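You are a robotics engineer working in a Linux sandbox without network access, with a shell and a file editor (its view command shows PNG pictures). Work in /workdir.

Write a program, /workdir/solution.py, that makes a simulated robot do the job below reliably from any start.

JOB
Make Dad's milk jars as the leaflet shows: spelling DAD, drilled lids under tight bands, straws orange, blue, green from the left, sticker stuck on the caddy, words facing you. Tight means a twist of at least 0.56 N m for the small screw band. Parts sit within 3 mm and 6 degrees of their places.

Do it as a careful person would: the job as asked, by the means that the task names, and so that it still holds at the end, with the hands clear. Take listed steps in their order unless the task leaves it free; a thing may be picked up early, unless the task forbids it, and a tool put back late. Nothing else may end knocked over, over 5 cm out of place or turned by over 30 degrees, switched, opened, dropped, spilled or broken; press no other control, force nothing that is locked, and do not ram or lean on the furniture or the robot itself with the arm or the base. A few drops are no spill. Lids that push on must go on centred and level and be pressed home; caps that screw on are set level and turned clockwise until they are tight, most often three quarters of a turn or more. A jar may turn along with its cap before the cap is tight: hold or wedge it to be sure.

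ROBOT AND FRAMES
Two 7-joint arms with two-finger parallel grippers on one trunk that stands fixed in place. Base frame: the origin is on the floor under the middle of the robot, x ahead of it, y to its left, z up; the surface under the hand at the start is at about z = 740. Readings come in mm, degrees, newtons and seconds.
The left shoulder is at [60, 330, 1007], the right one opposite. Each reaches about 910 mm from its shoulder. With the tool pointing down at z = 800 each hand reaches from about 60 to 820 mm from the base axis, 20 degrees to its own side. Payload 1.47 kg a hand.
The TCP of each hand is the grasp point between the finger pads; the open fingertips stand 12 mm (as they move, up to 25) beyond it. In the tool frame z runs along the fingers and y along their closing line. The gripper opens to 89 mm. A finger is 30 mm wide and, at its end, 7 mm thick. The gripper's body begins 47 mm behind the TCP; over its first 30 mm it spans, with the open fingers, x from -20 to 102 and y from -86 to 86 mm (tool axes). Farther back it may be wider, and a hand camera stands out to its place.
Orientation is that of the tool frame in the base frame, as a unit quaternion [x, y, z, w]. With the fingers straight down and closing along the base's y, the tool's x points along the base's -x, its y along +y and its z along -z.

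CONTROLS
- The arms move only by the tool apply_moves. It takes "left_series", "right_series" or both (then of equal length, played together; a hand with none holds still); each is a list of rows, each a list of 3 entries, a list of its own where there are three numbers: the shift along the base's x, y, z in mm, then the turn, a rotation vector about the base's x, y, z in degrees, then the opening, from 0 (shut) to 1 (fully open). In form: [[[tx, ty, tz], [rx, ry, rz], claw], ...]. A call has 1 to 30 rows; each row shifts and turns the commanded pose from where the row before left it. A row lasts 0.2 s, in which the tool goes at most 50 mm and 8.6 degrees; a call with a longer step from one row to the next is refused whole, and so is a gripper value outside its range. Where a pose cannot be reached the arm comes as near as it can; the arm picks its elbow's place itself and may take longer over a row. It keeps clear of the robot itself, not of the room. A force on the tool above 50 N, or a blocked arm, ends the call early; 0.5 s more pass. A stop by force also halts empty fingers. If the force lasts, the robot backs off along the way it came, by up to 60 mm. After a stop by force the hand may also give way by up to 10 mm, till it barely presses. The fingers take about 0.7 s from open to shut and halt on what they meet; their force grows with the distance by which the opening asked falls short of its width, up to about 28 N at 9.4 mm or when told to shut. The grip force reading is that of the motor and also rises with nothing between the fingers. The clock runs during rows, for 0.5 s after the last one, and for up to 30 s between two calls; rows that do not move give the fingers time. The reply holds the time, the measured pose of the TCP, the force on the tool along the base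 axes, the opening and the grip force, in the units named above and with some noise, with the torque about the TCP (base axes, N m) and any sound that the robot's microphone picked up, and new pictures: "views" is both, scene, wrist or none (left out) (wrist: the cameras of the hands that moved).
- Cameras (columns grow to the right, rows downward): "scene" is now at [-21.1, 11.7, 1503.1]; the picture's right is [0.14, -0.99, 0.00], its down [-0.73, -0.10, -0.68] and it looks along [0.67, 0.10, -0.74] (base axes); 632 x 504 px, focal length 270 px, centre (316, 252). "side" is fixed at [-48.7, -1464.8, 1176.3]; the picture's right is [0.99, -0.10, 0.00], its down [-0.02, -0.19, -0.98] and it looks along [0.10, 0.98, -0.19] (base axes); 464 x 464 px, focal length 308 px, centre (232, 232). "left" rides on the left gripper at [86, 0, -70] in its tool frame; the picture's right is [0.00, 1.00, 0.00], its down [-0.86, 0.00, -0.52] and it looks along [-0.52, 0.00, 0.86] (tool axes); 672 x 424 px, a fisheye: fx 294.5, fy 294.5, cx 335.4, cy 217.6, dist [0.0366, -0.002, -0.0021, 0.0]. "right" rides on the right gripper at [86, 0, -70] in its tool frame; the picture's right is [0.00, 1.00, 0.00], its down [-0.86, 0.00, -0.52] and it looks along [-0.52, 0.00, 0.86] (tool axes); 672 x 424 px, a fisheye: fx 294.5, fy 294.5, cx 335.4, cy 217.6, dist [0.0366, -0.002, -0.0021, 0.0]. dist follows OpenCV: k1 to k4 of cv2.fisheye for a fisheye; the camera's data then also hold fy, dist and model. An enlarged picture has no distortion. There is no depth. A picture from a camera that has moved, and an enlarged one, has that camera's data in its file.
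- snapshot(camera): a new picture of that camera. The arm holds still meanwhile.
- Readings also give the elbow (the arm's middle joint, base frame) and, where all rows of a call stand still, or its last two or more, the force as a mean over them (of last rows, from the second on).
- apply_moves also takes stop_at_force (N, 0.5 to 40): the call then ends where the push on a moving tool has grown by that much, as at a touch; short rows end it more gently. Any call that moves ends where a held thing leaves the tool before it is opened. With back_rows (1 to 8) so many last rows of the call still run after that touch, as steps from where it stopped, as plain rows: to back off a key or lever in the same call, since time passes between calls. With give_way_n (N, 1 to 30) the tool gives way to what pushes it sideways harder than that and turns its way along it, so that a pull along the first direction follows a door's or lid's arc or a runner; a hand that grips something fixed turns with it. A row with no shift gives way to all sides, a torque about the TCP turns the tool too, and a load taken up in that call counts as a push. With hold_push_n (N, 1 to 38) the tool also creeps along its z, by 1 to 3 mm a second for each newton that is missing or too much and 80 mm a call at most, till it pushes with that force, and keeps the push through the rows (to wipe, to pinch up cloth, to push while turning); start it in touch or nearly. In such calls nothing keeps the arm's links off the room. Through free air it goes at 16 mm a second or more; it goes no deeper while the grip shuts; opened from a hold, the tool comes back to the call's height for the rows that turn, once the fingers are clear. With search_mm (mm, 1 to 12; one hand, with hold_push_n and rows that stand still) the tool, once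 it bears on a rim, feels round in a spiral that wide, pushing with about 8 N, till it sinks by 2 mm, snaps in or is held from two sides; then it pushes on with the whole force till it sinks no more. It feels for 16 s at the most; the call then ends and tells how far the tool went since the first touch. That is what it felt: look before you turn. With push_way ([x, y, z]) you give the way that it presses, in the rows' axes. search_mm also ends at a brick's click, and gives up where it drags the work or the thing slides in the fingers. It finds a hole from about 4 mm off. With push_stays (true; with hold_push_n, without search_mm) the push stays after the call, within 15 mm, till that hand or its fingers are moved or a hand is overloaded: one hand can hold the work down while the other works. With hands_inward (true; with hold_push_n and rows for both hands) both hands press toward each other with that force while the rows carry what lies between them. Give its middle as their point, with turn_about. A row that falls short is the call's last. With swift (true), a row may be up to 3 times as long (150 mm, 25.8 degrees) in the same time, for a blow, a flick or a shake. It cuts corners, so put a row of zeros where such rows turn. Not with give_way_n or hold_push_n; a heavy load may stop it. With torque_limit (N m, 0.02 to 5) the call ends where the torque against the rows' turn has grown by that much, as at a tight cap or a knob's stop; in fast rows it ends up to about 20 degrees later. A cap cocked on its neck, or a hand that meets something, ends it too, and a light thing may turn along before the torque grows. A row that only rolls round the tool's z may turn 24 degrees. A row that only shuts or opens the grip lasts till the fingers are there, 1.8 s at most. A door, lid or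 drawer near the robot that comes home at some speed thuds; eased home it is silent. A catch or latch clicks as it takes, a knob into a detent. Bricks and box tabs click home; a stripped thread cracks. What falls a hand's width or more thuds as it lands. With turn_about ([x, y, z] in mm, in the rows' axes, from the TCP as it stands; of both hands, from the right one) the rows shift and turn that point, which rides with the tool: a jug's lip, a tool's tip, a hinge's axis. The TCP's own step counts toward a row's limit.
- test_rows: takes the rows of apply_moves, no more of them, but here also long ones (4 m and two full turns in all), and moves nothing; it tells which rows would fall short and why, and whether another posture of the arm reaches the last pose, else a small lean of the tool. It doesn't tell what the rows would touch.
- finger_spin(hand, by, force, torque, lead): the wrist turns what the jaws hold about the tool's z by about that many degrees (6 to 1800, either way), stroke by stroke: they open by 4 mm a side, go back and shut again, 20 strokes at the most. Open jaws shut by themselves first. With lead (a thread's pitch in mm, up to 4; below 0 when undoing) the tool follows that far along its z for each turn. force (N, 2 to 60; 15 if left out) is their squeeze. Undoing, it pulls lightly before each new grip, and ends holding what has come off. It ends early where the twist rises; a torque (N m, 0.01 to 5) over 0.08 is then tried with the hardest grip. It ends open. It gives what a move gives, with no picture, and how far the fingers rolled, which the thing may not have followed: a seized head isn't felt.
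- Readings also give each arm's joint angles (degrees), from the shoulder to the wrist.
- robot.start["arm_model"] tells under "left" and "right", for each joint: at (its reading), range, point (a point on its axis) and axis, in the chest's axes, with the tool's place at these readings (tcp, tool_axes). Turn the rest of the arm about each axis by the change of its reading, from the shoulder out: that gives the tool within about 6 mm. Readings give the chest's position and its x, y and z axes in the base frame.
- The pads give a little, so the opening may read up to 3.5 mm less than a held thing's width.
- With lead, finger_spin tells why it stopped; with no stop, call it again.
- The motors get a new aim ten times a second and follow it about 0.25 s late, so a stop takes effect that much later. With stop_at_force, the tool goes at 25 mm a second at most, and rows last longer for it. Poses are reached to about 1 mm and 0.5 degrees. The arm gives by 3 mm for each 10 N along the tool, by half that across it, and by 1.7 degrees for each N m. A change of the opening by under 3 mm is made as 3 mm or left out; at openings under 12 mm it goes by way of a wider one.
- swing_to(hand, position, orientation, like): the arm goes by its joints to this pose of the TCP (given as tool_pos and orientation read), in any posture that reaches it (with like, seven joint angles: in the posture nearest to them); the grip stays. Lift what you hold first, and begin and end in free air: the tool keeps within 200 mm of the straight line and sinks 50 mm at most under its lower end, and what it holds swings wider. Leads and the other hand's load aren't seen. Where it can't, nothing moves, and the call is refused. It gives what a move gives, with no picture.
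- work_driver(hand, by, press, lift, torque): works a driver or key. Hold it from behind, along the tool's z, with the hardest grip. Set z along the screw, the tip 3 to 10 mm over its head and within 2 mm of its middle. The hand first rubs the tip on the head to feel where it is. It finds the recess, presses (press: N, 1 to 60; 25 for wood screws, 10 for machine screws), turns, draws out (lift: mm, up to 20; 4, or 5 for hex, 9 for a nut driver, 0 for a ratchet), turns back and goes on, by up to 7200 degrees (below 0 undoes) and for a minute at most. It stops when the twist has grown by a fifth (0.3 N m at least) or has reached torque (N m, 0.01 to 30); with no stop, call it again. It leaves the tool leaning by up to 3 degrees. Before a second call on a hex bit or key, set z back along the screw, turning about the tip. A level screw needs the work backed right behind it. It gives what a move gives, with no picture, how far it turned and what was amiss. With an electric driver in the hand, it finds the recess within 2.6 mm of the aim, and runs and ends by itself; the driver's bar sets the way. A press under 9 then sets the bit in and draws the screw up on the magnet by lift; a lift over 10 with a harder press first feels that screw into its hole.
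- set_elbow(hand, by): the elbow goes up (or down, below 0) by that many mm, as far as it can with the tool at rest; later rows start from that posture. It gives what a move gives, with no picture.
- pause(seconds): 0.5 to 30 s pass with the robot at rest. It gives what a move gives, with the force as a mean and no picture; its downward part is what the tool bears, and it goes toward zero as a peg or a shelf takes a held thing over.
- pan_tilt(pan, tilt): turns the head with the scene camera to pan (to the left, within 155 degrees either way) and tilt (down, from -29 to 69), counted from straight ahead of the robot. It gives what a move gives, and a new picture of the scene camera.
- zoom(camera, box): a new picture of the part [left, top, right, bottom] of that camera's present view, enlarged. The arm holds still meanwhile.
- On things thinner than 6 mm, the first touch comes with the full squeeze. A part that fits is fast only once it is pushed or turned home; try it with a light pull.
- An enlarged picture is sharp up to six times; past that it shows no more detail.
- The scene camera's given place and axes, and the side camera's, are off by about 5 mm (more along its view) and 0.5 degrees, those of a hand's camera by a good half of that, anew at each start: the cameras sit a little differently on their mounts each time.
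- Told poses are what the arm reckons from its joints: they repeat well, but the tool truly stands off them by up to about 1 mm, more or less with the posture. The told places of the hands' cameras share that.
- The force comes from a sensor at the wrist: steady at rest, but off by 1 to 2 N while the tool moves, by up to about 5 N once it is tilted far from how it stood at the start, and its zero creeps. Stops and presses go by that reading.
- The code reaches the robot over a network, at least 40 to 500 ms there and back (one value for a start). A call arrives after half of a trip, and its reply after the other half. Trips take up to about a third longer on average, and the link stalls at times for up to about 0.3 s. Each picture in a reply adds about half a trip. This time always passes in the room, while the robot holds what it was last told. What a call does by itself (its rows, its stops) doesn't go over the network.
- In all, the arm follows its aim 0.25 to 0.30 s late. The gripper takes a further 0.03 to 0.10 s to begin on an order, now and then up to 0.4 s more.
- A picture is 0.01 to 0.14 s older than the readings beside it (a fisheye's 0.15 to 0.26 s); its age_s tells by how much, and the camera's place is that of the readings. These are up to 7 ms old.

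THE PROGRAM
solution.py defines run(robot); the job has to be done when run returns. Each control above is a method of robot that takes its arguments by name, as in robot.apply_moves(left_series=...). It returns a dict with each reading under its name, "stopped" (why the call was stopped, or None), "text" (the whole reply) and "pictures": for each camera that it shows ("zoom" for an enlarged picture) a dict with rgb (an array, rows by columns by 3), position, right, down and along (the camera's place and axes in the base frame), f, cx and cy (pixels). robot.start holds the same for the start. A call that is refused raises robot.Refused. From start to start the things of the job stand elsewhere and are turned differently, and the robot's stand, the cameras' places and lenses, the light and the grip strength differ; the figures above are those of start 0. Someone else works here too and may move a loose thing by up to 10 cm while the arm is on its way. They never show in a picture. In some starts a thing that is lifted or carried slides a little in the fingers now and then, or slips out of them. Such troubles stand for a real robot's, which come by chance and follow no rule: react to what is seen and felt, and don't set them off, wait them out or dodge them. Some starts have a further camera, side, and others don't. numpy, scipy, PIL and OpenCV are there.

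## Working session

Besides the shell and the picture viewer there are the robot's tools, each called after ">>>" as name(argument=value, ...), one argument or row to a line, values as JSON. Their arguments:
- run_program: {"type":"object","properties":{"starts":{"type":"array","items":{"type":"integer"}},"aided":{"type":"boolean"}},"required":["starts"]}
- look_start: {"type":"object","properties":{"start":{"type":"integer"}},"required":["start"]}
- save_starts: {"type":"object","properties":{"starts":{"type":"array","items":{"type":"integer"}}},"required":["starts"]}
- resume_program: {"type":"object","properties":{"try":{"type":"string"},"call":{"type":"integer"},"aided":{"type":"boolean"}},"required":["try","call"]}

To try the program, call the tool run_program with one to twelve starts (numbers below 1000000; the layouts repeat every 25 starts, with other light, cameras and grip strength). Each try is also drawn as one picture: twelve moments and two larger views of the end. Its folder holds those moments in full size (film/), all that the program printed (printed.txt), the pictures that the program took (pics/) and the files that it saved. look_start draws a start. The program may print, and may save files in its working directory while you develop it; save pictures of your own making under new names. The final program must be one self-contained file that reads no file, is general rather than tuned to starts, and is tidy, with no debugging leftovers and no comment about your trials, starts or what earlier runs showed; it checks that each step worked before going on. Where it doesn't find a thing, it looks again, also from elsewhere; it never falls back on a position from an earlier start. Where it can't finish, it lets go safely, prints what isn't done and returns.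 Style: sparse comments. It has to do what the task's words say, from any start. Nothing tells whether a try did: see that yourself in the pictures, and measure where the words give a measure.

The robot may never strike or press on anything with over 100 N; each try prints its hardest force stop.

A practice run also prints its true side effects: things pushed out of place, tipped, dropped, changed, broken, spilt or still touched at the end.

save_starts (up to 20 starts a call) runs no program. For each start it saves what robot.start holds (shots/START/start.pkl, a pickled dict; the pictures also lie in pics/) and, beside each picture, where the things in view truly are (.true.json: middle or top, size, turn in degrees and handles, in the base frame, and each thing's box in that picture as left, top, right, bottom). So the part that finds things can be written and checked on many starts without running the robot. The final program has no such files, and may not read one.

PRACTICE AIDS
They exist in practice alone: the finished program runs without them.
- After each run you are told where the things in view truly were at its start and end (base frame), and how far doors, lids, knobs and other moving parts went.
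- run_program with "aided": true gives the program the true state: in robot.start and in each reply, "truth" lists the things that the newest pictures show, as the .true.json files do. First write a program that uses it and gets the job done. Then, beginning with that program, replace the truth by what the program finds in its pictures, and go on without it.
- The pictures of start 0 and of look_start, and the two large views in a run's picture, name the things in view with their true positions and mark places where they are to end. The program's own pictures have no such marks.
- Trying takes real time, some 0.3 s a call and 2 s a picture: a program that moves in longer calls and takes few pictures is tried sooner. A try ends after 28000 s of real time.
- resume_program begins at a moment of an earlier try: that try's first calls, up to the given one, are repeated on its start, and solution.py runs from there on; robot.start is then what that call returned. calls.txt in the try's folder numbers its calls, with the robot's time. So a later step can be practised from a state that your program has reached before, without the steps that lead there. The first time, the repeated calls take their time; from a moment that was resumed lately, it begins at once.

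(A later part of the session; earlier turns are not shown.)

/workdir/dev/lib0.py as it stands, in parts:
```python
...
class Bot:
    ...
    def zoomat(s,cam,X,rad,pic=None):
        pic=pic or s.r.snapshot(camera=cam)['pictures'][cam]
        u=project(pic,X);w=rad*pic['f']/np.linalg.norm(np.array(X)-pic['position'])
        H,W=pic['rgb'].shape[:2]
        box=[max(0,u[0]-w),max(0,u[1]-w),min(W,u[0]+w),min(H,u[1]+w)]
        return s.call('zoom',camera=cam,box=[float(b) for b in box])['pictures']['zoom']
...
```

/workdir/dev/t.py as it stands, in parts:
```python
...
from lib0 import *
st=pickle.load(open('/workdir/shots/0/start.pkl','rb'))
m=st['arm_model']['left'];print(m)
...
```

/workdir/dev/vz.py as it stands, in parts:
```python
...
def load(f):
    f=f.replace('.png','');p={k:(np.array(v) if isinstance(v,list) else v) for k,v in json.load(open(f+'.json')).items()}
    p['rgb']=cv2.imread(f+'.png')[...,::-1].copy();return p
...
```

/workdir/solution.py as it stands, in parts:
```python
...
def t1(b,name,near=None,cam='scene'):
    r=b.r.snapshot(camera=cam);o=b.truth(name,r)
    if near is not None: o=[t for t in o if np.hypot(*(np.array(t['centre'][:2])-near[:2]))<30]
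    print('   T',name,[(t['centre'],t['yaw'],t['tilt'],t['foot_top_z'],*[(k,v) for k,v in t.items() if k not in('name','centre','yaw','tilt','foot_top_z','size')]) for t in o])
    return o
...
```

```bash
cd /workdir; df -h . | tail -1; du -sh runs; cat runs/019_start0/pics/462_zoom.json; echo; cat runs/019_start0/pics/*left.json | head -60 | tr -d '\n ' ; echo; python3 - <<'E'
import pickle,json
st=pickle.load(open('/workdir/shots/0/start.pkl','rb'))
print({k:(v if k!='rgb' else v.shape) for k,v in st['pictures']['left'].items()})
print(open('/workdir/shots/0/pics/000_scene.true.json').read()[:900].replace('\n','').replace('  ',''))
E
sed -n '440,450p' runs/019_start0/calls.txt
```

```text
/dev/vda        252G  1.8G   80G   3% /
218M	runs
{"position": [465.9, 180.8, 1078.5], "right": [1.0, 0.0005, 0.0003], "down": [0.0002, -0.8551, 0.5183], "along": [0.0005, -0.5183, -0.8551], "f": 2506.8, "cx": 335.8, "cy": 804.0, "age_s": 0.166}
{"position":[755.4,393.6,1004.7],"right":[1.0,0.0016,0.0042],"down":[-0.0007,-0.856,0.517],"along":[0.0043,-0.5171,-0.856],"f":294.5,"cx":335.4,"cy":217.6,"fy":294.5,"dist":[0.0366,-0.002,-0.0021,0.0],"model":"fisheye","age_s":0.168}{"position":[755.3,393.5,974.0],"right":[1.0,0.0015,0.0053],"down":[-0.0016,-0.856,0.517],"along":[0.0053,-0.517,-0.856],"f":294.5,"cx":335.4,"cy":217.6,"fy":294.5,"dist":[0.0366,-0.002,-0.0021,0.0],"model":"fisheye","age_s":0.184}{"position":[753.2,393.4,1030.7],"right":[1.0,0.0015,0.0066],"down":[-0.0021,-0.856,0.5169],"along":[0.0064,-0.5169,-0.856],"f":294.5,"cx":335.4,"cy":217.6,"fy":294.5,"dist":[0.0366,-0.002,-0.0021,0.0],"model":"fisheye","age_s":0.17}{"position":[465.9,180.7,1078.1],"right":[1.0,0.0002,0.0001],"down":[0.0002,-0.8553,0.5181],"along":[0.0002,-0.5181,-0.8553],"f":294.5,"cx":335.4,"cy":217.6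,"fy":294.5,"dist":[0.0366,-0.002,-0.0021,0.0],"model":"fisheye","age_s":0.162}{"position":[465.9,180.8,1078.4],"right":[1.0,0.0004,0.0003],"down":[0.0002,-0.8552,0.5183],"along":[0.0004,-0.5183,-0.8552],"f":294.5,"cx":335.4,"cy":217.6,"fy":294.5,"dist":[0.0366,-0.002,-0.0021,0.0],"model":"fisheye","age_s":0.175}{"position":[465.9,180.8,1055.3],"right":[1.0,0.0004,0.0009],"down":[-0.0001,-0.8553,0.518],"along":[0.001,-0.5181,-0.8553],"f":294.5,"cx":335.4,"cy":217.6,"fy":294.5,"dist":[0.0366,-0.002,-0.0021,0.0],"model":"fisheye","age_s":0.183}{"position":[465.7,182.1,1034.4],"right":[1.0,0.0002,0.0014],"down":[-0.0005,-0.8546,0.5194],"along":[0.0014,-0.5194,-0.8546],"f":294.5,"cx":335.4,"cy":217.6,"fy":294.5,"dist":[0.0366,-0.002,-0.0021,0.0],"model":"fisheye","age_s":0.167}{"position":[465.7,180.3,1029.7],"right":[1.0,0.0006,0.0014],"down":[-0.0003,-0.8546,0.5193],"along":[0.0016,-0.5193,-0.8546],"f":294.5,"cx":335.4,"cy":217.6,"fy":294.5,"dist":[0.0366,-0.002,-0.0021,0.0],"model":"fisheye","age_s":0.161}{"position":[752.0,512.8,974.4],"right":[1.0,0.0099,0.0006],"down":[0.0081,-0.858,0.5135],"along":[0.0056,-0.5135,-0.858],"f":294.5,"cx":335.4,"cy":217.6,"fy":294.5,"dist":[0.0366,-0.002,-0.0021,0.0],"model":"fisheye","age_s":0.172}{"position":[747.9,513.4,1026.9],"right":[0.9999,0.0098,0.011],"down":[0.0028,-0.8588,0.5122],"along":[0.0144,-0.5122,-0.8588],"f":294.5,"cx":335.4,"cy":217.6,"fy":294.5,"dist":[0.0366,-0.002,-0.0021,0.0],"model":"fisheye","age_s":0.159}{"position":[464.7,105.7,1078.2],"right":[1.0,-0.002,-0.0008],"down":[-0.0012,-0.8563,0.5164],"along":[-0.0017,-0.5164,-0.8563],"f":294.5,"cx":335.4,"cy":217.6,"fy":294.5,"dist":[0.0366,-0.002,-0.0021,0.0],"model":"fisheye","age_s":0.166}{"position":[464.7,105.7,1078.2],"right":[1.0,-0.002,-0.0008],"down":[-0.0012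,-0.8563,0.5164],"along":[-0.0017,-0.5164,-0.8563],"f":294.5,"cx":335.4,"cy":217.6,"fy":294.5,"dist":[0.0366,-0.002,-0.0021,0.0],"model":"fisheye","age_s":0.156}{"position":[464.2,106.1,1055.0],"right":[1.0,-0.0021,-0.0017],"down":[-0.0009,-0.8567,0.5159],"along":[-0.0025,-0.5159,-0.8567],"f":294.5,"cx":335.4,"cy":217.6,"fy":294.5,"dist":[0.0366,-0.002,-0.0021,0.0],"model":"fisheye","age_s":0.187}{"position":[464.2,106.5,1019.2],"right":[1.0,-0.0018,-0.0012],"down":[-0.0009,-0.8572,0.5149],"along":[-0.002,-0.5149,-0.8572],"f":294.5,"cx":335.4,"cy":217.6,"fy":294.5,"dist":[0.0366,-0.002,-0.0021,0.0],"model":"fisheye","age_s":0.169}{"position":[463.9,105.5,1031.6],"right":[1.0,-0.0019,-0.0009],"down":[-0.0012,-0.8572,0.515],"along":[-0.0018,-0.5149,-0.8572],"f":294.5,"cx":335.4,"cy":217.6,"fy":294.5,"dist":[0.0366,-0.002,-0.0021,0.0],"model":"fisheye","age_s":0.183}{"position":[753.7,452.2,974.6],"right":[1.0,-0.0029,0.0052],"down":[-0.0051,-0.8569,0.5154],"along":[0.003,-0.5154,-0.8569],"f":294.5,"cx":335.4,"cy":217.6,"fy":294.5,"dist":[0.0366,-0.002,-0.0021,0.0],"model":"fisheye","age_s":0.177}{"position":[752.5,452.0,1032.3],"right":[1.0,-0.0033,0.0038],"down":[-0.0047,-0.8568,0.5155],"along":[0.0015,-0.5156,-0.8569],"f":294.5,"cx":335.4,"cy":217.6,"fy":294.5,"dist":[0.0366,-0.002,-0.0021,0.0],"model":"fisheye","age_s":0.163}{"position":[462.5,32.4,1077.5],"right":[1.0,0.0024,-0.0001],"down":[0.002,-0.8554,0.518],"along":[0.0012,-0.518,-0.8554],"f":294.5,"cx":335.4,"cy":217.6,"fy":294.5,"dist":[0.0366,-0.002,-0.0021,0.0],"model":"fisheye","age_s":0.177}{"position":[462.5,32.4,1077.5],"right":[1.0,0.0024,0.0],"down":[0.002,-0.8554,0.518],"along":[0.0013,-0.518,-0.8554],"f":294.5,"cx":335.4,"cy":217.6,"fy":294.5,"dist":[0.0366,-0.002,-0.0021,0.0],"model":"fisheye","age_s":0.157}{"position":[462.3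,32.3,1054.3],"right":[1.0,0.0028,-0.0002],"down":[0.0025,-0.8554,0.518],"along":[0.0014,-0.518,-0.8554],"f":294.5,"cx":335.4,"cy":217.6,"fy":294.5,"dist":[0.0366,-0.002,-0.0021,0.0],"model":"fisheye","age_s":0.168}{"position":[462.7,32.5,1018.8],"right":[1.0,0.0033,0.0],"down":[0.0028,-0.8565,0.5161],"along":[0.0018,-0.5161,-0.8565],"f":294.5,"cx":335.4,"cy":217.6,"fy":294.5,"dist":[0.0366,-0.002,-0.0021,0.0],"model":"fisheye","age_s":0.177}{"position":[462.3,31.5,1030.0],"right":[1.0,0.0026,-0.0],"down":[0.0022,-0.8565,0.5162],"along":[0.0014,-0.5162,-0.8565],"f":294.5,"cx":335.4,"cy":217.6,"fy":294.5,"dist":[0.0366,-0.002,-0.0021,0.0],"model":"fisheye","age_s":0.161}
{'position': array([ 300.7,  254.2, 1155.1]), 'right': array([-2.5e-03,  1.0e+00, -1.0e-04]), 'down': array([0.8562, 0.0021, 0.5166]), 'along': array([ 0.5166,  0.0012, -0.8562]), 'f': 294.5, 'cx': 335.4, 'cy': 217.6, 'fy': 294.5, 'dist': array([ 0.0366, -0.002 , -0.0021,  0.    ]), 'model': 'fisheye', 'age_s': 0.178, 'rgb': (424, 672, 3)}
{"time_s": 0.0, "things": [{"name": "oak jar caddy", "centre": [604.0, 34.0, 757.0], "size": [230.0, 132.0, 34.0], "yaw": -88.0, "tilt": 0, "foot_top_z": [740.0, 774.0], "box": [301, 246, 369, 285]}, {"name": "small mason jar", "centre": [590.0, 322.0, 793.0], "size": [54.0, 54.0, 95.0], "yaw": -89.0, "tilt": 0, "foot_top_z": [746.0, 841.0], "box": [246, 238, 266, 265]}, {"name": "small drilled lid", "centre": [659.0, -177.0, 759.0], "size": [47.0, 47.0, 3.0], "yaw": -90.0, "tilt": 0, "foot_top_z": [758.0, 761.0], "box": [389, 254, 402, 264]}, {"name": "striped straw", "centre": [756.0, 306.0, 825.0], "size": [7.0, 7.0, 150.0], "yaw": -89.0, "tilt": 0, "foot_top_z": [750.0, 900.0], "box": [267, 199, 273, 225]}, {"name": "small mason jar", "centre": [607.0, 229.0, 793.0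], "size": [54.0, 54.0, 95.0], "yaw": -89.0, "tilt": 0, "foot_top_z": [746.0, 841.0], "box": [273, 237, 291, 265]}, {"nam
440 612.5 s snapshot
441 613.7 s apply_moves
442 614.5 s apply_moves
443 614.7 s snapshot
444 618.0 s apply_moves
445 619.0 s apply_moves
446 619.9 s apply_moves
447 620.7 s apply_moves
448 621.6 s apply_moves
449 622.4 s apply_moves
450 623.9 s apply_moves
```

```bash
mkdir -p /workdir/src; cd /workdir; cat > src/10_core.py <<'E'
"""Makes Dad's milk jars: caddy, sticker, jars, lids, bands and straws, in the leaflet's order."""
import cv2
import numpy as np
from scipy.spatial.transform import Rotation

UP = np.array([0.0, 0.0, 1.0])
FULL_GAP = 88.8
TABLE = 740.0
TRAY = 746.0


class Trouble(Exception):
    """A step did not go as it should."""


# ---------------------------------------------------------------- geometry

def rz(angle):
    return Rotation.from_euler("z", angle, degrees=True).as_matrix()


def ry(angle):
    return Rotation.from_euler("y", angle, degrees=True).as_matrix()


def wrap(angle):
    return (angle + 180.0) % 360.0 - 180.0


def way(angle):
    return rz(angle)[:, 0]


def at(point, z):
    return np.array([point[0], point[1], z], float)


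def apart(a, b):
    return float(np.hypot(a[0] - b[0], a[1] - b[1]))


def down(heading):
    """Fingers straight down, the hand's camera on the side of this heading."""
    return rz(heading) @ np.diag([1.0, -1.0, -1.0])


def leaning(toward, lean, roll):
    """Fingers leaning toward a heading; roll 0 has the camera on top, 90 on the left."""
    return rz(toward) @ ry(-lean) @ down(roll)


def tip_length(gap):
    """How far the fingertips stand beyond the TCP."""
    return np.sqrt(55.0 ** 2 - (gap / 2 - 8.935) ** 2) - 30.04


# ---------------------------------------------------------------- cameras

class View:
    """A picture with the camera that took it."""

    def __init__(self, picture):
        self.rgb = picture["rgb"]
        self.origin = np.array(picture["position"], float)
        self.axes = np.array([picture[key] for key in ("right", "down", "along")], float).T
        self.f = picture["f"]
        self.centre = np.array([picture["cx"], picture["cy"]])
        self.dist = picture["dist"] if picture.get("model") == "fisheye" else None

    def project(self, points):
        local = (np.asarray(points, float) - self.origin) @ self.axes
        flat, depth = local[..., :2], local[..., 2:]
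        if self.dist is None:
            return self.centre + self.f * flat / np.maximum(depth, 1e-3)
        radius = np.linalg.norm(flat, axis=-1, keepdims=True) + 1e-9
        angle = np.arctan2(radius, depth)
        bent = angle * (1 + sum(k * angle ** (2 * i + 2) for i, k in enumerate(self.dist)))
        return self.centre + self.f * flat * bent / radius

    def box(self, middle, radius):
        """The part of the picture that shows a ball of this radius."""
        x, y = self.project(middle)
        half = radius * self.f / np.linalg.norm(middle - self.origin)
        height, width = self.rgb.shape[:2]
        x, y = np.clip(x, 10, width - 10), np.clip(y, 10, height - 10)
        return [float(v) for v in (max(0, x - half), max(0, y - half), min(width, x + half), min(height, y + half))]


# ---------------------------------------------------------------- the robot

class Link:
    """Calls the robot and keeps its newest readings."""

    def __init__(self, robot):
        self.robot = robot
        self.state = robot.start

    def call(self, control, **arguments):
        try:
            reply = getattr(self.robot, control)(**arguments)
        except self.robot.Refused as refusal:
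            raise Trouble(f"{control} was refused: {refusal}")
        if "left_tool_pos" in reply:
            self.state = reply
        return reply

    def picture(self, camera, box=None):
        if box is None:
            return View(self.call("snapshot", camera=camera)["pictures"][camera])
        return View(self.call("zoom", camera=camera, box=box)["pictures"]["zoom"])


class Head:
    def __init__(self, link):
        self.link = link
        self.whole = View(link.call("pan_tilt", pan=0, tilt=50)["pictures"]["scene"])

    def look(self, middle, radius):
        return self.link.picture("scene", self.whole.box(middle, radius))


class Arm:
    def __init__(self, link, name):
        self.link, self.name = link, name
        self.sign = 1 if name == "left" else -1
        self.shoulder = np.array([60.0, 330.0 * self.sign, 1007.0])
        self.opening = min(self.gap, FULL_GAP)
        self.lens = View(link.robot.start["pictures"][name])
        self.lens.origin = self.rot.T @ (self.lens.origin - self.pos)
        self.lens.axes = self.rot.T @ self.lens.axes
        self.lens_error = np.zeros(3)

    def read(self, key):
        return np.array(self.link.state[f"{self.name}_{key}"], float)

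    @property
    def pos(self):
        return self.read("tool_pos")

    @property
    def rot(self):
        return Rotation.from_quat(self.read("orientation")).as_matrix()

    @property
    def gap(self):
        return float(self.read("finger_gap"))

    @property
    def heading(self):
        return float(np.degrees(np.arctan2(self.rot[1, 0], self.rot[0, 0])))

    def bearing(self, point):
        return float(np.degrees(np.arctan2(*(point - self.shoulder)[1::-1])))

    def within_reach(self, point):
        """The point, drawn toward the shoulder as far as a hand that points down needs it."""
        out = at(point - self.shoulder, 0)
        limit = 68.0 + np.sqrt(648.0 ** 2 - (point[2] - 760.0) ** 2)
        return point - out * max(0.0, 1 - limit / np.linalg.norm(out))

    def look(self, middle=None, radius=None):
        box = None if middle is None else self.lens.box(self.rot.T @ (middle - self.pos), radius)
        view = self.link.picture(self.name, box)
        view.origin += self.rot @ self.lens_error
        return view

    def play(self, shifts, turns, **options):
        """Runs rows; tells whether they were stopped."""
        rows = [[list(map(float, s)), list(map(float, t)), self.opening / FULL_GAP] for s, t in zip(shifts, turns)]
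        for first in range(0, len(rows), 30):
            if self.link.call("apply_moves", **{f"{self.name}_series": rows[first:first + 30]}, **options)["stopped"]:
                return True
        return False

    def shift(self, by=(0, 0, 0), turn=0.0, rows=1, **options):
        return self.play([np.array(by) / rows] * rows, [UP * turn / rows] * rows, **options)

    def grip(self, gap):
        self.opening = float(np.clip(gap, 0, FULL_GAP))
        self.shift()
        return self.gap

    def move(self, pos=None, rot=None, gap=None, step=45.0, **options):
        """Goes straight to a pose, easing in and out; tells whether a stop that was asked for ended the move."""
        pos = self.pos if pos is None else np.asarray(pos, float)
        rot = self.rot if rot is None else rot
        self.opening = self.opening if gap is None else gap
        change = rot @ self.rot.T
        spin = np.degrees(np.arctan2(change[1, 0] - change[0, 1], change[0, 0] + change[1, 1]))
        wrist = self.read("joint angles")[6] + self.sign * (spin - self.bearing(pos) + self.bearing(self.pos))
        if abs(spin) > 45 and abs(wrist) > 180:
            spin -= 360 * np.sign(spin)
        tilt = Rotation.from_matrix(rz(-spin) @ change).as_rotvec()
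        rows = max(np.linalg.norm(pos - self.pos) / step, (abs(spin) + np.degrees(np.linalg.norm(tilt))) / 8)
        share = np.linspace(0, 1, max(1, int(np.ceil(rows * 1.5))) + 1)
        share = share * share * (3 - 2 * share)
        path = Rotation.from_rotvec(np.outer(share, UP * np.radians(spin))) * Rotation.from_rotvec(np.outer(share, tilt))
        turns = (path[1:] * path[:-1].inv()).as_rotvec(degrees=True)
        if self.play(np.outer(np.diff(share), pos - self.pos), turns, **options):
            if "stop_at_force" in options:
                return True
            raise Trouble(f"the {self.name} hand was stopped: {self.link.state['stopped']}")
        self.check_pose(pos, rot)
        return False

    def check_pose(self, pos, rot):
        if np.linalg.norm(pos - self.pos) > 6 or np.degrees(Rotation.from_matrix(rot @ self.rot.T).magnitude()) > 4:
            raise Trouble(f"the {self.name} hand did not reach {np.round(pos)}")

    def settle(self, pos, rot, within=0.6, **options):
        """Moves, then works off what the joints' friction has left."""
        self.move(pos, rot, **options)
        for _ in range(4):
            error, turn = pos - self.pos, Rotation.from_matrix(rot @ self.rot.T).as_rotvec(degrees=True)
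            if np.linalg.norm(error) < within and np.linalg.norm(turn) < 0.35:
                break
            self.play([0.7 * error], [0.7 * turn])

    def swing(self, pos, heading):
        """Goes by the joints to a pose with the fingers down, in the arm's plain posture."""
        bearing = self.bearing(pos)
        like = [-self.sign * bearing, 10.0, 0.0, 110.0, 0.0, 60.0, self.sign * wrap(heading - bearing)]
        self.link.call("swing_to", hand=self.name, position=pos.tolist(), like=like,
                       orientation=Rotation.from_matrix(down(heading)).as_quat().tolist())
        self.check_pose(pos, down(heading))

    def park(self):
        self.swing(np.array([300.0, 500.0 * self.sign, 1000.0]), 90.0 * self.sign)
E
cat > src/80_log.py <<'E'


# ================= DEV ONLY
import json, time, os
np.set_printoptions(precision=2, suppress=True, linewidth=200)
class Dev:
    n = 0; tag = ''; truth = []; known = {}; t0 = time.time()
_call = Link.call
def _logged(self, control, **k):
    r = _call(self, control, **k)
    Dev.n += 1
    if r.get('stopped') and 'stop_at_force' not in k: print('   #%d %s stopped: %s' % (Dev.n, control, r['stopped'][:150]))
    for l in r.get('text', '').split('\n'):
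        if any(w in l for w in ('sound', 'heard', 'thud', 'click', 'crack')): print('   #%d SOUND %s' % (Dev.n, l))
    if r.get('pictures'):
        Dev.truth = r.get('truth', [])
        s = self.state
        with open('log.jsonl', 'a') as f:
            f.write(json.dumps(dict(n=Dev.n, tag=Dev.tag, cam=k.get('camera', 'scene'), name=list(r['pictures'])[0], truth=Dev.truth, time=s['time'],
                state={k: v for k, v in s.items() if k.startswith(('left', 'right'))})) + '\n')
    return r
Link.call = _logged
def T(name, near=None, r=40):
    o = [t for t in Dev.truth if name in t['name']]
    if near is not None: o = sorted([t for t in o if apart(t['centre'], near) < r], key=lambda t: apart(t['centre'], near))
    else: o = sorted(o, key=lambda t: t['centre'][1])
    return o
def ts(t): return '%s yaw %d tilt %d z %s' % (t['centre'][:2], t['yaw'], t['tilt'], t['foot_top_z'])
def say(*a): print('#%d %ds' % (Dev.n, time.time() - Dev.t0), *a)
def sh(a, tag=''): say(tag, a.name, a.pos, 'hd %.1f' % a.heading, 'F', a.read('contact_force'), 'T', a.read('torque'), 'gap', a.gap, a.read('gripper_force'), 'q', a.read('joint angles').round().astype(int))
E
cat > dev/a1.py <<'E'
def run(robot):
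    link=Link(robot);L=Arm(link,'left');R=Arm(link,'right');MULTI=os.getcwd().endswith(('start1','start2','start3'))
    def look(a,tag,p=None,r=None):
        Dev.tag=tag;return a.look(None if p is None else np.array(p,float),r)
    known=[]
    def world(tag):
        Dev.tag='world';link.picture('scene')
        for t in Dev.truth:
            if not any(k['name']==t['name'] and np.linalg.norm(np.array(k['centre'])-t['centre'])<3 and abs(wrap(k['yaw']-t['yaw']))<8 for k in known):
                known.append(t)
                if tag!='first': say('  NEW',tag,t['name'],ts(t))
    def held(a,name,tag):
        t=T(name,a.pos,70)
        t=sorted(t,key=lambda t:np.linalg.norm(a.pos-t['centre']))
        if not t: say(tag,'NOT SEEN gap',a.gap);return None
        t=t[0];say(tag,'in hand',(a.rot.T@(t['centre']-a.pos)).round(1),'yaw',round(wrap(t['yaw']-a.heading)),'tilt',t['tilt'],'gap',a.gap,a.read('gripper_force'))
        return t
    def xy(t): return np.array(t['centre'],float)
    known+=robot.start['truth']
    L.park();R.park();Dev.tag='head';H=Head(link);world('first')
    for y in(330,0,-330): look(H,'survey',[630,y,780],260)
    world('parked');allt=list(Dev.truth)
    jars=T('mason');lids=T('lid');lids=[t for t in lids if 'drilled' in t['name']];bands=T('band');st=T('sticker')[0];straws=T('straw')
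    ymid=(xy(lids[1])[1]+xy(jars[1])[1])/2
    for a in(L,R):
        a.move([440,300*a.sign,1000],down(90*a.sign),gap=FULL_GAP);look(a,'fingers',a.pos+a.rot@[0,0,5],75);look(a,'fingers_whole')
    L.park()
    # caddy
    for tr in range(3):
        world('caddy0');c=T('caddy')[0];yaw=c['yaw']
        if abs(wrap(yaw+90))<3 and apart(xy(c),[440,ymid])<10: break
        for k in range(3):
            yaw=c['yaw'];g=xy(c)+34*way(yaw-90);hf=90 if abs(wrap(yaw+180-R.bearing(g)))<150 else -90
            hp=yaw+90+hf
            R.move(R.within_reach(at(g+30*way(hp),900)),down(hp),gap=82);look(R,'caddy');look(R,'caddy',at(xy(c),774),135)
            c2=T('caddy')[0]
            if apart(xy(c2),xy(c))<3: break
            c=c2;say('MOVED caddy',ts(c))
        R.settle(at(g,815),down(hp),1);look(R,'caddy_low');say(ts(T('caddy')[0]))
        if R.move(at(g,778),stop_at_force=6): sh(R,'HIT');R.move(at(g,900));continue
        R.grip(0);sh(R,'caddy');R.move(at(g,798),step=10)
        e=np.array([406,ymid,798.])
        try:
            R.move(e,step=30);R.move(e,down(hf));look(R,'caddy_held');held(R,'caddy','caddy')
        except Trouble as x: say('TROUBLE',x);world('drop')
        R.move(at(e,770),stop_at_force=5);sh(R,'down');R.grip(82);R.move(at(e,900))
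    R.move([440,ymid-50,930],down(90),gap=FULL_GAP);look(R,'caddy_placed');look(R,'caddy_placed',[440,ymid,774],135)
    c=T('caddy')[0];C=xy(c);cy=c['yaw']+90;say('caddy',ts(c))
    def on(u,v,z): return at(C+u*way(cy+90)+v*way(cy),z)
    # sticker
    world('st0');st=T('sticker')[0];S=at(xy(st),786.5);sy=st['yaw']+90
    R.swing(at(S-[80,0,0],930),-90)
    if MULTI:
        for dp,hd in[([0,0,50],-90),([0,0,50],0),([0,0,50],90),([0,-70,90],90),([-70,0,90],0),([0,70,90],-90),([0,0,140],-90)]:
            R.settle(S+dp,down(hd));look(R,'multi',S,60)
        R.move(at(S-[80,0,0],930),down(-90))
    RS=leaning(sy,68,-90)
    R.move(S+[-70,40,90],RS,gap=24);look(R,'sticker');look(R,'sticker',S,60);world('st1');st=T('sticker')[0];S=at(xy(st),786.5)
    RL=leaning(sy-65,35,0);pl=at(S+7*way(sy)+72*way(sy+90),746)-RL[:,2]*24.3
    R.move(S+[-90,0,40])
    L.move([450,S[1]+330,950],down(-65),gap=0);L.move(pl+[0,0,80],RL);L.settle(pl+[0,0,14],RL,1)
    L.move(pl-[0,0,5],stop_at_force=4);sh(L,'tray');L.shift(rows=5,hold_push_n=18,push_way=[0,0,-1],push_stays=True);sh(L,'tray')
    R.move(S+[-75,10,55]);look(R,'sticker2',S,60);look(L,'sticker_left');world('st2');st=T('sticker')[0];S=at(xy(st),786.5);say('sticker',ts(st))
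    p=at(S-7.5*way(sy),787.5)-RS[:,2]*24.5
    R.settle(p-20*way(sy),RS);R.move(p,stop_at_force=5);sh(R,'pinch');R.grip(0);sh(R,'pinch')
    R.shift([0,0,14],rows=7);R.shift([0,0,26],rows=5);sh(R,'peeled');look(L,'sticker_held_left');look(R,'sticker_held_right');world('st3');s=held(R,'sticker','sticker')
    off=R.pos-xy(s)
    L.move(L.pos+[0,0,100]);L.move([450,max(ymid+200,L.pos[1]),950],down(-60))
    RS=leaning(cy,68,-90);tg=on(0,-34+1.3,781)
    R.move(tg+off+[0,0,50],RS,step=25);R.settle(tg+off+[0,0,4],RS)
    L.move(on(150,0,930),down(90));L.move(on(-40,-20,890));look(L,'lay');look(L,'lay',tg,65);held(R,'sticker','sticker');look(H,'lay_head',tg,70);s=held(R,'sticker','sticker')
    off=R.pos-xy(s) if np.linalg.norm(R.pos-xy(s)-off)>2 else off
    R.settle(tg+off,RS);sh(R,'lay')
    RL=leaning(cy,-10,90);pl=on(0,-20,774)-RL[:,2]*24.3
    L.move(pl+[0,0,40],RL);L.settle(pl+[0,0,14],RL);look(L,'pin',tg,65);L.move(pl-[0,0,3],stop_at_force=2);sh(L,'pin')
    L.shift(rows=3,hold_push_n=8,push_way=[0,0,-1],push_stays=True);R.grip(6);R.shift(-21*way(cy),rows=7);sh(R,'out')
    R.move(R.pos+[-10,-120,120]);R.park()
    L.move(pl+[0,0,20]);L.move(on(0,-34,815),down(90))
    for u in(0,28,-28):
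        L.move(on(u,-34,806));L.move(on(u,-34,790),stop_at_force=3);L.shift(rows=8,hold_push_n=25);L.move(on(u,-34,806))
    L.move(on(-30,-20,890),gap=FULL_GAP);look(L,'stuck',tg,65);say('sticker',ts(T('sticker')[0]),'want',on(0,-34,774),cy-90)
    if MULTI:
        S=on(0,-34,774)
        for dp,hd in[([0,0,50],90),([0,0,50],0),([0,0,50],-90),([0,70,90],-90),([-70,0,90],0),([0,-70,90],90),([0,0,140],90)]:
            L.settle(S+dp,down(hd));look(L,'multi',S,60)
    L.move(on(50,0,930),down(90));look(L,'caddy_placed');look(L,'caddy_placed',on(0,0,774),135)
    # jars
    L.swing(np.array([540,ymid+270,990.]),135);look(L,'jars');world('j0');jars=sorted(T('mason'),key=lambda t:t['centre'][1])
    for i,(j,u) in enumerate(zip(jars,(0,-74,74))):
      for tr in range(3):
        J=xy(j);n=j['yaw']-90
        for hd in([150] if i<2 else[135,45,-45,-135]):
            L.move(at(J+30*way(n if i<2 else hd),875),down(hd),gap=FULL_GAP);look(L,'jar%d'%i,at(J,800),65)
        t=T('mason',J,130)
        if not t or apart(xy(t[0]),J)>3:
            world('MOVED jar');j=[t for t in T('mason') if all(apart(xy(t),xy(o))>5 for o in jars if o is not j) and t['centre'][2]<797][0];jars[i]=j;continue
        hf=90 if abs(wrap(n-90))<155 else -90;hp=n-hf
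        L.settle(at(J,875),down(hp),gap=70);look(L,'jar_over',at(J,800),65);t=T('mason',J,130)
        if not t or apart(xy(t[0]),J)>3:
            world('MOVED jar late');j=[t for t in T('mason') if all(apart(xy(t),xy(o))>5 for o in jars if o is not j) and t['centre'][2]<797][0];jars[i]=j;continue
        z0=j['foot_top_z'][0]
        if L.move(at(J,z0+70),stop_at_force=5): sh(L,'HIT');world('hit');return
        L.grip(0);sh(L,'jar')
        try:
            L.move(at(J,856),step=15);look(L,'jar_held',at(J,840),65);held(L,'mason','jar')
            L.move([455,min(J[1],ymid+260),856],step=20);L.move(None,down(hf+cy))
            world('jar carried');c=T('caddy')[0];C=xy(c);cy=c['yaw']+90
            L.move(at(L.pos,856 if u==0 else 856))
            P=on(u,26,856)
            if u<=0 and i>0: L.move(on(160,-50,856),step=20);L.move(on(u,-50,856),step=20)
            L.settle(P,down(hf+cy),step=20)
        except Trouble as x: say('TROUBLE',x);world('drop');return
        look(L,'pocket');look(L,'pocket',on(u,0,774),110);look(H,'pocket_head',on(u,0,790),70);t=held(L,'mason','jar')
        if t is None or L.gap<40: world('drop');return
        d=at(xy(t)-L.pos,0)
        if np.linalg.norm(d)>1.5: L.settle(P-d,down(hf+cy))
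        L.move(at(L.pos,810),stop_at_force=4);sh(L,'in')
        if L.pos[2]>830: L.shift(rows=5,hold_push_n=6,search_mm=5);sh(L,'search');L.move(at(L.pos,810),stop_at_force=4);sh(L,'in')
        L.grip(70);L.move(at(L.pos,885));world('jar in');break
    L.park();look(H,'jars_done',on(0,0,800),140);jars=T('mason')
    # lids
    R.swing(np.array([590,ymid-290,960.]),90);R.grip(FULL_GAP);look(R,'tray');lids=[t for t in T('drilled')];bands=T('band')
    def fetch(name,t,gap,z):
        for tr in range(3):
            X=xy(t);R.move(R.within_reach(at(X,880)),down(90),gap=gap);R.settle(R.within_reach(at(X,810)),down(90));look(R,name,at(X,760),42);o=T(name,X,130)
            if o and apart(xy(o[0]),X)<3: break
            world('MOVED '+name);t=T(name,X,130)[0]
        if R.move(at(X,z),stop_at_force=5): sh(R,'HIT');world('hit')
        R.grip(0);sh(R,name);R.move(at(X,800),step=10);look(R,name+'_held',R.pos-[0,0,20],42);held(R,name,name)
        R.move(R.within_reach(at(X-[40,0,0],890)),step=25)
    for j,t in zip(jars[::-1],lids[::-1]):
        J=xy(j);R.move(at(J,900),down(90),gap=FULL_GAP);look(R,'mouth',at(J,847),45)
        try:
            fetch('drilled',t,64,779);R.move(at(J,890),step=30);R.settle(at(J,878),down(90))
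        except Trouble as x: say('TROUBLE',x);world('drop');return
        look(R,'lid_over',at(J,850),42);o=held(R,'drilled','lid')
        if o is None or R.gap<40: world('drop');return
        d=at(xy(o)-R.pos,0)
        if np.linalg.norm(d)>1.5: R.settle(at(J,878)-d,down(90))
        R.move(at(R.pos,860),stop_at_force=2);sh(R,'lid on');R.grip(64);R.move(at(J,890));look(R,'lid_on',at(J,849),42);say(ts(T('drilled',J)[0]),'jar',ts(T('mason',J)[0]))
    R.park();world('lids')
    c=T('caddy')[0];C=xy(c);cy=c['yaw']+90;jars=T('mason')
    RL=leaning(cy-85,55,90);pl=on(101,-48,774)-RL[:,2]*24.3+[0,0,6]
    L.move(pl+[0,150,130],down(5),gap=0);L.move(pl+[0,100,80],RL);L.settle(pl+[0,0,12],RL,1);L.move(pl-[0,0,12],stop_at_force=2)
    L.shift(rows=8,hold_push_n=15,push_way=[0,0,-1],push_stays=True);sh(L,'hold');look(L,'holding')
    for j,t in zip(jars[::-1],bands[::-1]):
        J=xy(j)
        try:
            R.swing(np.array([590,ymid-290,940.]),90)
            fetch('band',t,68,771.5);R.move(at(J,895),step=30);R.settle(at(J,881),down(90))
        except Trouble as x: say('TROUBLE',x);world('drop');return
        look(R,'band_over',at(J,855),42);o=held(R,'band','band')
        if o is None or R.gap<40: world('drop');return
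        J=xy(T('drilled',J)[0]);d=at(xy(o)-R.pos,0)
        P=at(J,878)-(d if np.linalg.norm(d)>1.5 else 0)
        for k in range(7):
            R.settle(P,down(90),.4);R.move(at(P,860),stop_at_force=3);sh(R,'band touch')
            if R.pos[2]<870: break
            R.shift(rows=3);t0=R.read('torque');R.shift([0,0,-1.5],rows=1);R.shift(rows=3);t1=R.read('torque')-t0;sh(R,'  pushed');look(R,'band_rim',at(J,855),42)
            e=np.array([-t1[1],t1[0],0]);say('  contact dir',e,ts(T('band',J)[0]),ts(T('drilled',J)[0]));P=at(R.pos,878)+.8*e/np.linalg.norm(e)
            R.move(at(R.pos,878))
        r=link.call('finger_spin',hand='right',by=720,force=20,torque=.8,lead=4);say(r['text'].split('\n')[-3:]);R.grip(0);tq=[]
        for k in range(8):
            R.shift(turn=-2);tq.append(float(R.read('torque')[2]))
            if tq[-1]>.45: break
        say(tq);R.move(None,down(R.heading+6));R.grip(66);R.move(at(J,900));look(R,'band_on',at(J,850),42);say(ts(T('band',J)[0]),'jar',ts(T('mason',J)[0]))
    R.park();L.move(L.pos+[0,10,25]);L.move(L.pos+[0,120,100]);L.park();world('bands');look(H,'bands_done',on(0,0,800),140);jars=T('mason');straws=T('straw')
    # straws
    L.swing(np.array([620,ymid+340,990.]),135);L.grip(FULL_GAP);look(L,'straws')
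    RT=leaning(-45,15,180)
    for j,t in zip(jars[::-1],[straws[0],straws[2],straws[1]]):
        J=xy(j);X=xy(t)
        try:
            L.move(at(X-[50,0,0],960),RT,gap=30);L.settle(at(X,912)-24.5*RT[:,2],RT);look(L,'straw',at(X,860),70);o=T('straw',X,130)
            if not o or apart(xy(o[0]),X)>3: world('MOVED straw');return
            p=at(X,880)-24.5*RT[:,2]
            L.move(p,stop_at_force=3);L.grip(0);sh(L,'straw');L.move(p+[0,0,45],step=10);L.move(p+[-80,0,110],step=25)
            off=p-at(X,750)
            L.move(at(J,870)+off,step=30);L.settle(at(J,858)+off,RT)
        except Trouble as x: say('TROUBLE',x);world('drop');return
        look(L,'straw_over',at(J,855),35);look(H,'straw_head',at(J,870),60);o=held(L,'straw','straw')
        if o is None or L.gap<4: world('drop');return
        hit=L.move(at(J,835)+off,stop_at_force=1.5);sh(L,'hole')
        if hit: L.shift(rows=5,hold_push_n=2,search_mm=4);sh(L,'search')
        L.move(at(L.pos,745+off[2]),stop_at_force=1.5);sh(L,'bottom');L.grip(30);L.move(L.pos+[0,0,50]);look(L,'straw_in',at(J,870),60);say([ts(t) for t in T('straw',J)])
    L.park();world('end');look(H,'done',on(0,0,820),150)
E
cat > b.sh <<'E'
#!/bin/bash
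cat "$@" > /workdir/solution.py; python3 -m py_compile /workdir/solution.py
E
chmod +x b.sh; ./b.sh src/10_core.py src/80_log.py dev/a1.py
```

```text
(no output)
```

>>> run_program(
  starts=[1],
  aided=true,
)

```text
start 1: the program crashed; ended at 110 s after 89 calls; force stops 0; side effects: sip tray b is still touched; sip sticker is still touched; picture: runs/020_start1/film.png
truly, at the start (base frame, mm): oak jar caddy middle [609.0, -6.0, 757.0], turned 13.0 degrees; small mason jar middle [584.0, 297.0, 793.0], turned -91.0 degrees; small drilled lid middle [660.0, -185.0, 759.0], turned -90.0 degrees; striped straw middle [749.0, 274.0, 825.0], turned -91.0 degrees; small mason jar middle [598.0, 204.0, 793.0], turned -91.0 degrees; small drilled lid middle [660.0, -277.0, 759.0], turned -90.0 degrees; striped straw middle [751.0, 394.0, 825.0], turned -91.0 degrees; small mason jar middle [550.0, 382.0, 793.0], turned 22.0 degrees; small drilled lid middle [660.0, -369.0, 759.0], turned -90.0 degrees; striped straw middle [750.0, 334.0, 825.0], turned -91.0 degrees; speech bubble sticker middle [570.0, -260.0, 786.0], turned -90.0 degrees; small screw band middle [747.0, -185.0, 753.0], turned -90.0 degrees; small screw band middle [747.0, -369.0, 753.0], turned -90.0 degrees; small screw band middle [747.0, -277.0, 753.0], turned -90.0 degrees; jar tray middle [644.0, 296.0, 760.0], turned -91.0 degrees
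truly, at the end (base frame, mm): oak jar caddy middle [440.0, 12.0, 757.0], turned -90.0 degrees; small mason jar middle [584.0, 297.0, 793.0], turned -91.0 degrees; small drilled lid middle [662.0, -186.0, 759.0], turned -90.0 degrees; small mason jar middle [598.0, 204.0, 793.0], turned -91.0 degrees; small drilled lid middle [662.0, -278.0, 759.0], turned -90.0 degrees; small mason jar middle [550.0, 382.0, 793.0], turned 22.0 degrees; small drilled lid middle [662.0, -370.0, 759.0], turned -90.0 degrees; speech bubble sticker middle [571.0, -262.0, 824.0], turned -90.0 degrees; small screw band middle [749.0, -186.0, 753.0], turned -90.0 degrees; small screw band middle [749.0, -370.0, 753.0], turned -90.0 degrees; small screw band middle [749.0, -278.0, 753.0], turned -90.0 degrees; lid tray middle [657.0, -281.0, 763.0], turned -90.0 degrees; milk jar leaflet middle [922.0, 15.0, 873.0], turned -88.0 degrees; napkin middle [942.0, -323.0, 762.0], its own corners [[914.0, -223.0, 741.0], [955.0, -347.0, 741.0], [961.0, -427.0, 741.0], [885.0, -259.0, 741.0]], 24% lying open
0.0] yaw -90 tilt 0 z [740.0, 786.0]
#23 33s [609.0, -6.0] yaw 13 tilt 0 z [740.0, 774.0]
#25 37s caddy right [616.3 -39.  778.2] hd 12.9 F [-0.8 -2.2  0.3] T [ 0.25  0.16 -0.02] gap 64.0 28.2 q [  1  50  36  85 -33  56  33]
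#29 52s caddy in hand [ -0.8 -34.9  21.4] yaw 0 tilt 0 gap 64.0 28.0
#30 56s down right [404.9  10.7 778.3] hd -90.0 F [-0.8 -0.7 -4.4] T [ 0.11  0.04 -0.01] gap 64.0 27.5 q [ 18  23  26 124 -17  37 147]
#33 59s   NEW caddy0 oak jar caddy [440.0, 12.0] yaw -90 tilt 0 z [740.0, 774.0]
#37 69s caddy [440.0, 12.0] yaw -90 tilt 0 z [740.0, 774.0]
#72 132s tray left [ 570.  -175.2  774.4] hd -65.3 F [-0.6  0.4  0.9] T [ 0.02 -0.01  0.04] gap 0.0 22.8 q [ 25  50  22  95   0   6 -30]
#73 150s tray left [ 571.8 -176.6  774.1] hd -65.5 F [-6.5  6.  17.3] T [0.15 0.16 0.  ] gap 0.0 22.0 q [ 25  51  22  94  -1   5 -30]
#77 164s   NEW st2 milk jar leaflet [922.0, 15.0] yaw -88 tilt 0 z [740.0, 1005.0]
#77 164s sticker [571.0, -261.0] yaw -90 tilt 0 z [786.0, 787.0]
#83 229s pinch right [ 540.8 -261.6  796.6] hd -89.8 F [ 0.6  0.1 -0.4] T [-0.01 -0.05  0.02] gap 24.3 0.1 q [-110  -70  128  152   11  -73  148]
#84 242s pinch right [ 541.7 -262.1  800.5] hd -90.0 F [ 1.7 -1.3  4.7] T [ 0.01 -0.34  0.  ] gap 1.5 24.3 q [-110  -70  128  152   12  -73  148]
#86 296s peeled right [ 540.8 -261.9  836.1] hd -89.9 F [ 0.3  0.1 -0.5] T [ 0.   -0.07  0.03] gap 0.4 23.3 q [-107  -63  121  156    4  -70  147]
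#89 301s   NEW st3 speech bubble sticker [571.0, -262.0] yaw -90 tilt 22 z [816.0, 832.0]
Traceback (most recent call last):
  File "solution.py", line 324, in run
    R.shift([0,0,14],rows=7);R.shift([0,0,26],rows=5);sh(R,'peeled');look(L,'sticker_held_left');look(R,'sticker_held_right');world('st3');s=held(R,'sticker','sticker')
                                                                                                                              ~~~~~^^^^^^^
  File "solution.py", line 269, in world
    if tag!='first': say('  NEW',tag,t['name'],ts(t))
                                               ~~^^^
  File "solution.py", line 256, in ts
    def ts(t): return '%s yaw %d tilt %d z %s' % (t['centre'][:2], t['yaw'], t['tilt'], t['foot_top_z'])
                                                                   ~^^^^^^^
KeyError: 'yaw'
```

```bash
cd /workdir; R=$(ls -d runs/* | tail -1); cat $R/printed.txt | cut -c1-220
```

```text
#16 22s   NEW caddy0 lid tray [655.0, -280.0] yaw -90 tilt 0 z [740.0, 786.0]
#23 33s [609.0, -6.0] yaw 13 tilt 0 z [740.0, 774.0]
#25 37s caddy right [616.3 -39.  778.2] hd 12.9 F [-0.8 -2.2  0.3] T [ 0.25  0.16 -0.02] gap 64.0 28.2 q [  1  50  36  85 -33  56  33]
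#29 52s caddy in hand [ -0.8 -34.9  21.4] yaw 0 tilt 0 gap 64.0 28.0
#30 56s down right [404.9  10.7 778.3] hd -90.0 F [-0.8 -0.7 -4.4] T [ 0.11  0.04 -0.01] gap 64.0 27.5 q [ 18  23  26 124 -17  37 147]
#33 59s   NEW caddy0 oak jar caddy [440.0, 12.0] yaw -90 tilt 0 z [740.0, 774.0]
#37 69s caddy [440.0, 12.0] yaw -90 tilt 0 z [740.0, 774.0]
#72 132s tray left [ 570.  -175.2  774.4] hd -65.3 F [-0.6  0.4  0.9] T [ 0.02 -0.01  0.04] gap 0.0 22.8 q [ 25  50  22  95   0   6 -30]
#73 150s tray left [ 571.8 -176.6  774.1] hd -65.5 F [-6.5  6.  17.3] T [0.15 0.16 0.  ] gap 0.0 22.0 q [ 25  51  22  94  -1   5 -30]
#77 164s   NEW st2 milk jar leaflet [922.0, 15.0] yaw -88 tilt 0 z [740.0, 1005.0]
#77 164s sticker [571.0, -261.0] yaw -90 tilt 0 z [786.0, 787.0]
#83 229s pinch right [ 540.8 -261.6  796.6] hd -89.8 F [ 0.6  0.1 -0.4] T [-0.01 -0.05  0.02] gap 24.3 0.1 q [-110  -70  128  152   11  -73  148]
#84 242s pinch right [ 541.7 -262.1  800.5] hd -90.0 F [ 1.7 -1.3  4.7] T [ 0.01 -0.34  0.  ] gap 1.5 24.3 q [-110  -70  128  152   12  -73  148]
#86 296s peeled right [ 540.8 -261.9  836.1] hd -89.9 F [ 0.3  0.1 -0.5] T [ 0.   -0.07  0.03] gap 0.4 23.3 q [-107  -63  121  156    4  -70  147]
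#89 301s   NEW st3 speech bubble sticker [571.0, -262.0] yaw -90 tilt 22 z [816.0, 832.0]
Traceback (most recent call last):
  File "solution.py", line 324, in run
    R.shift([0,0,14],rows=7);R.shift([0,0,26],rows=5);sh(R,'peeled');look(L,'sticker_held_left');look(R,'sticker_held_right');world('st3');s=held(R,'sticker','sticker')
                                                                                                                              ~~~~~^^^^^^^
  File "solution.py", line 269, in world
    if tag!='first': say('  NEW',tag,t['name'],ts(t))
                                               ~~^^^
  File "solution.py", line 256, in ts
    def ts(t): return '%s yaw %d tilt %d z %s' % (t['centre'][:2], t['yaw'], t['tilt'], t['foot_top_z'])
                                                                   ~^^^^^^^
KeyError: 'yaw'
```

```bash
cd /workdir
python3 - <<'E'
s=open('dev/a1.py').read()
s=s.replace("        for t in Dev.truth:\n            if not any(","        for t in Dev.truth:\n            if 'yaw' not in t or 'leaflet' in t['name']: continue\n            if not any(")
s=s.replace("known+=robot.start['truth']","known+=[t for t in robot.start['truth'] if 'yaw' in t]")
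s=s.replace("hold_push_n=18,push_way=[0,0,-1]","hold_push_n=18,push_way=(-.35*way(L.bearing(L.pos))-UP).tolist()")
s=s.replace("hold_push_n=15,push_way=[0,0,-1]","hold_push_n=15,push_way=(-.25*way(L.bearing(L.pos))-UP).tolist()")
s=s.replace("('start1','start2','start3')","('start2','start6')")
open('dev/a1.py','w').write(s)
E
./b.sh src/10_core.py src/80_log.py dev/a1.py
```

```text
(no output)
```

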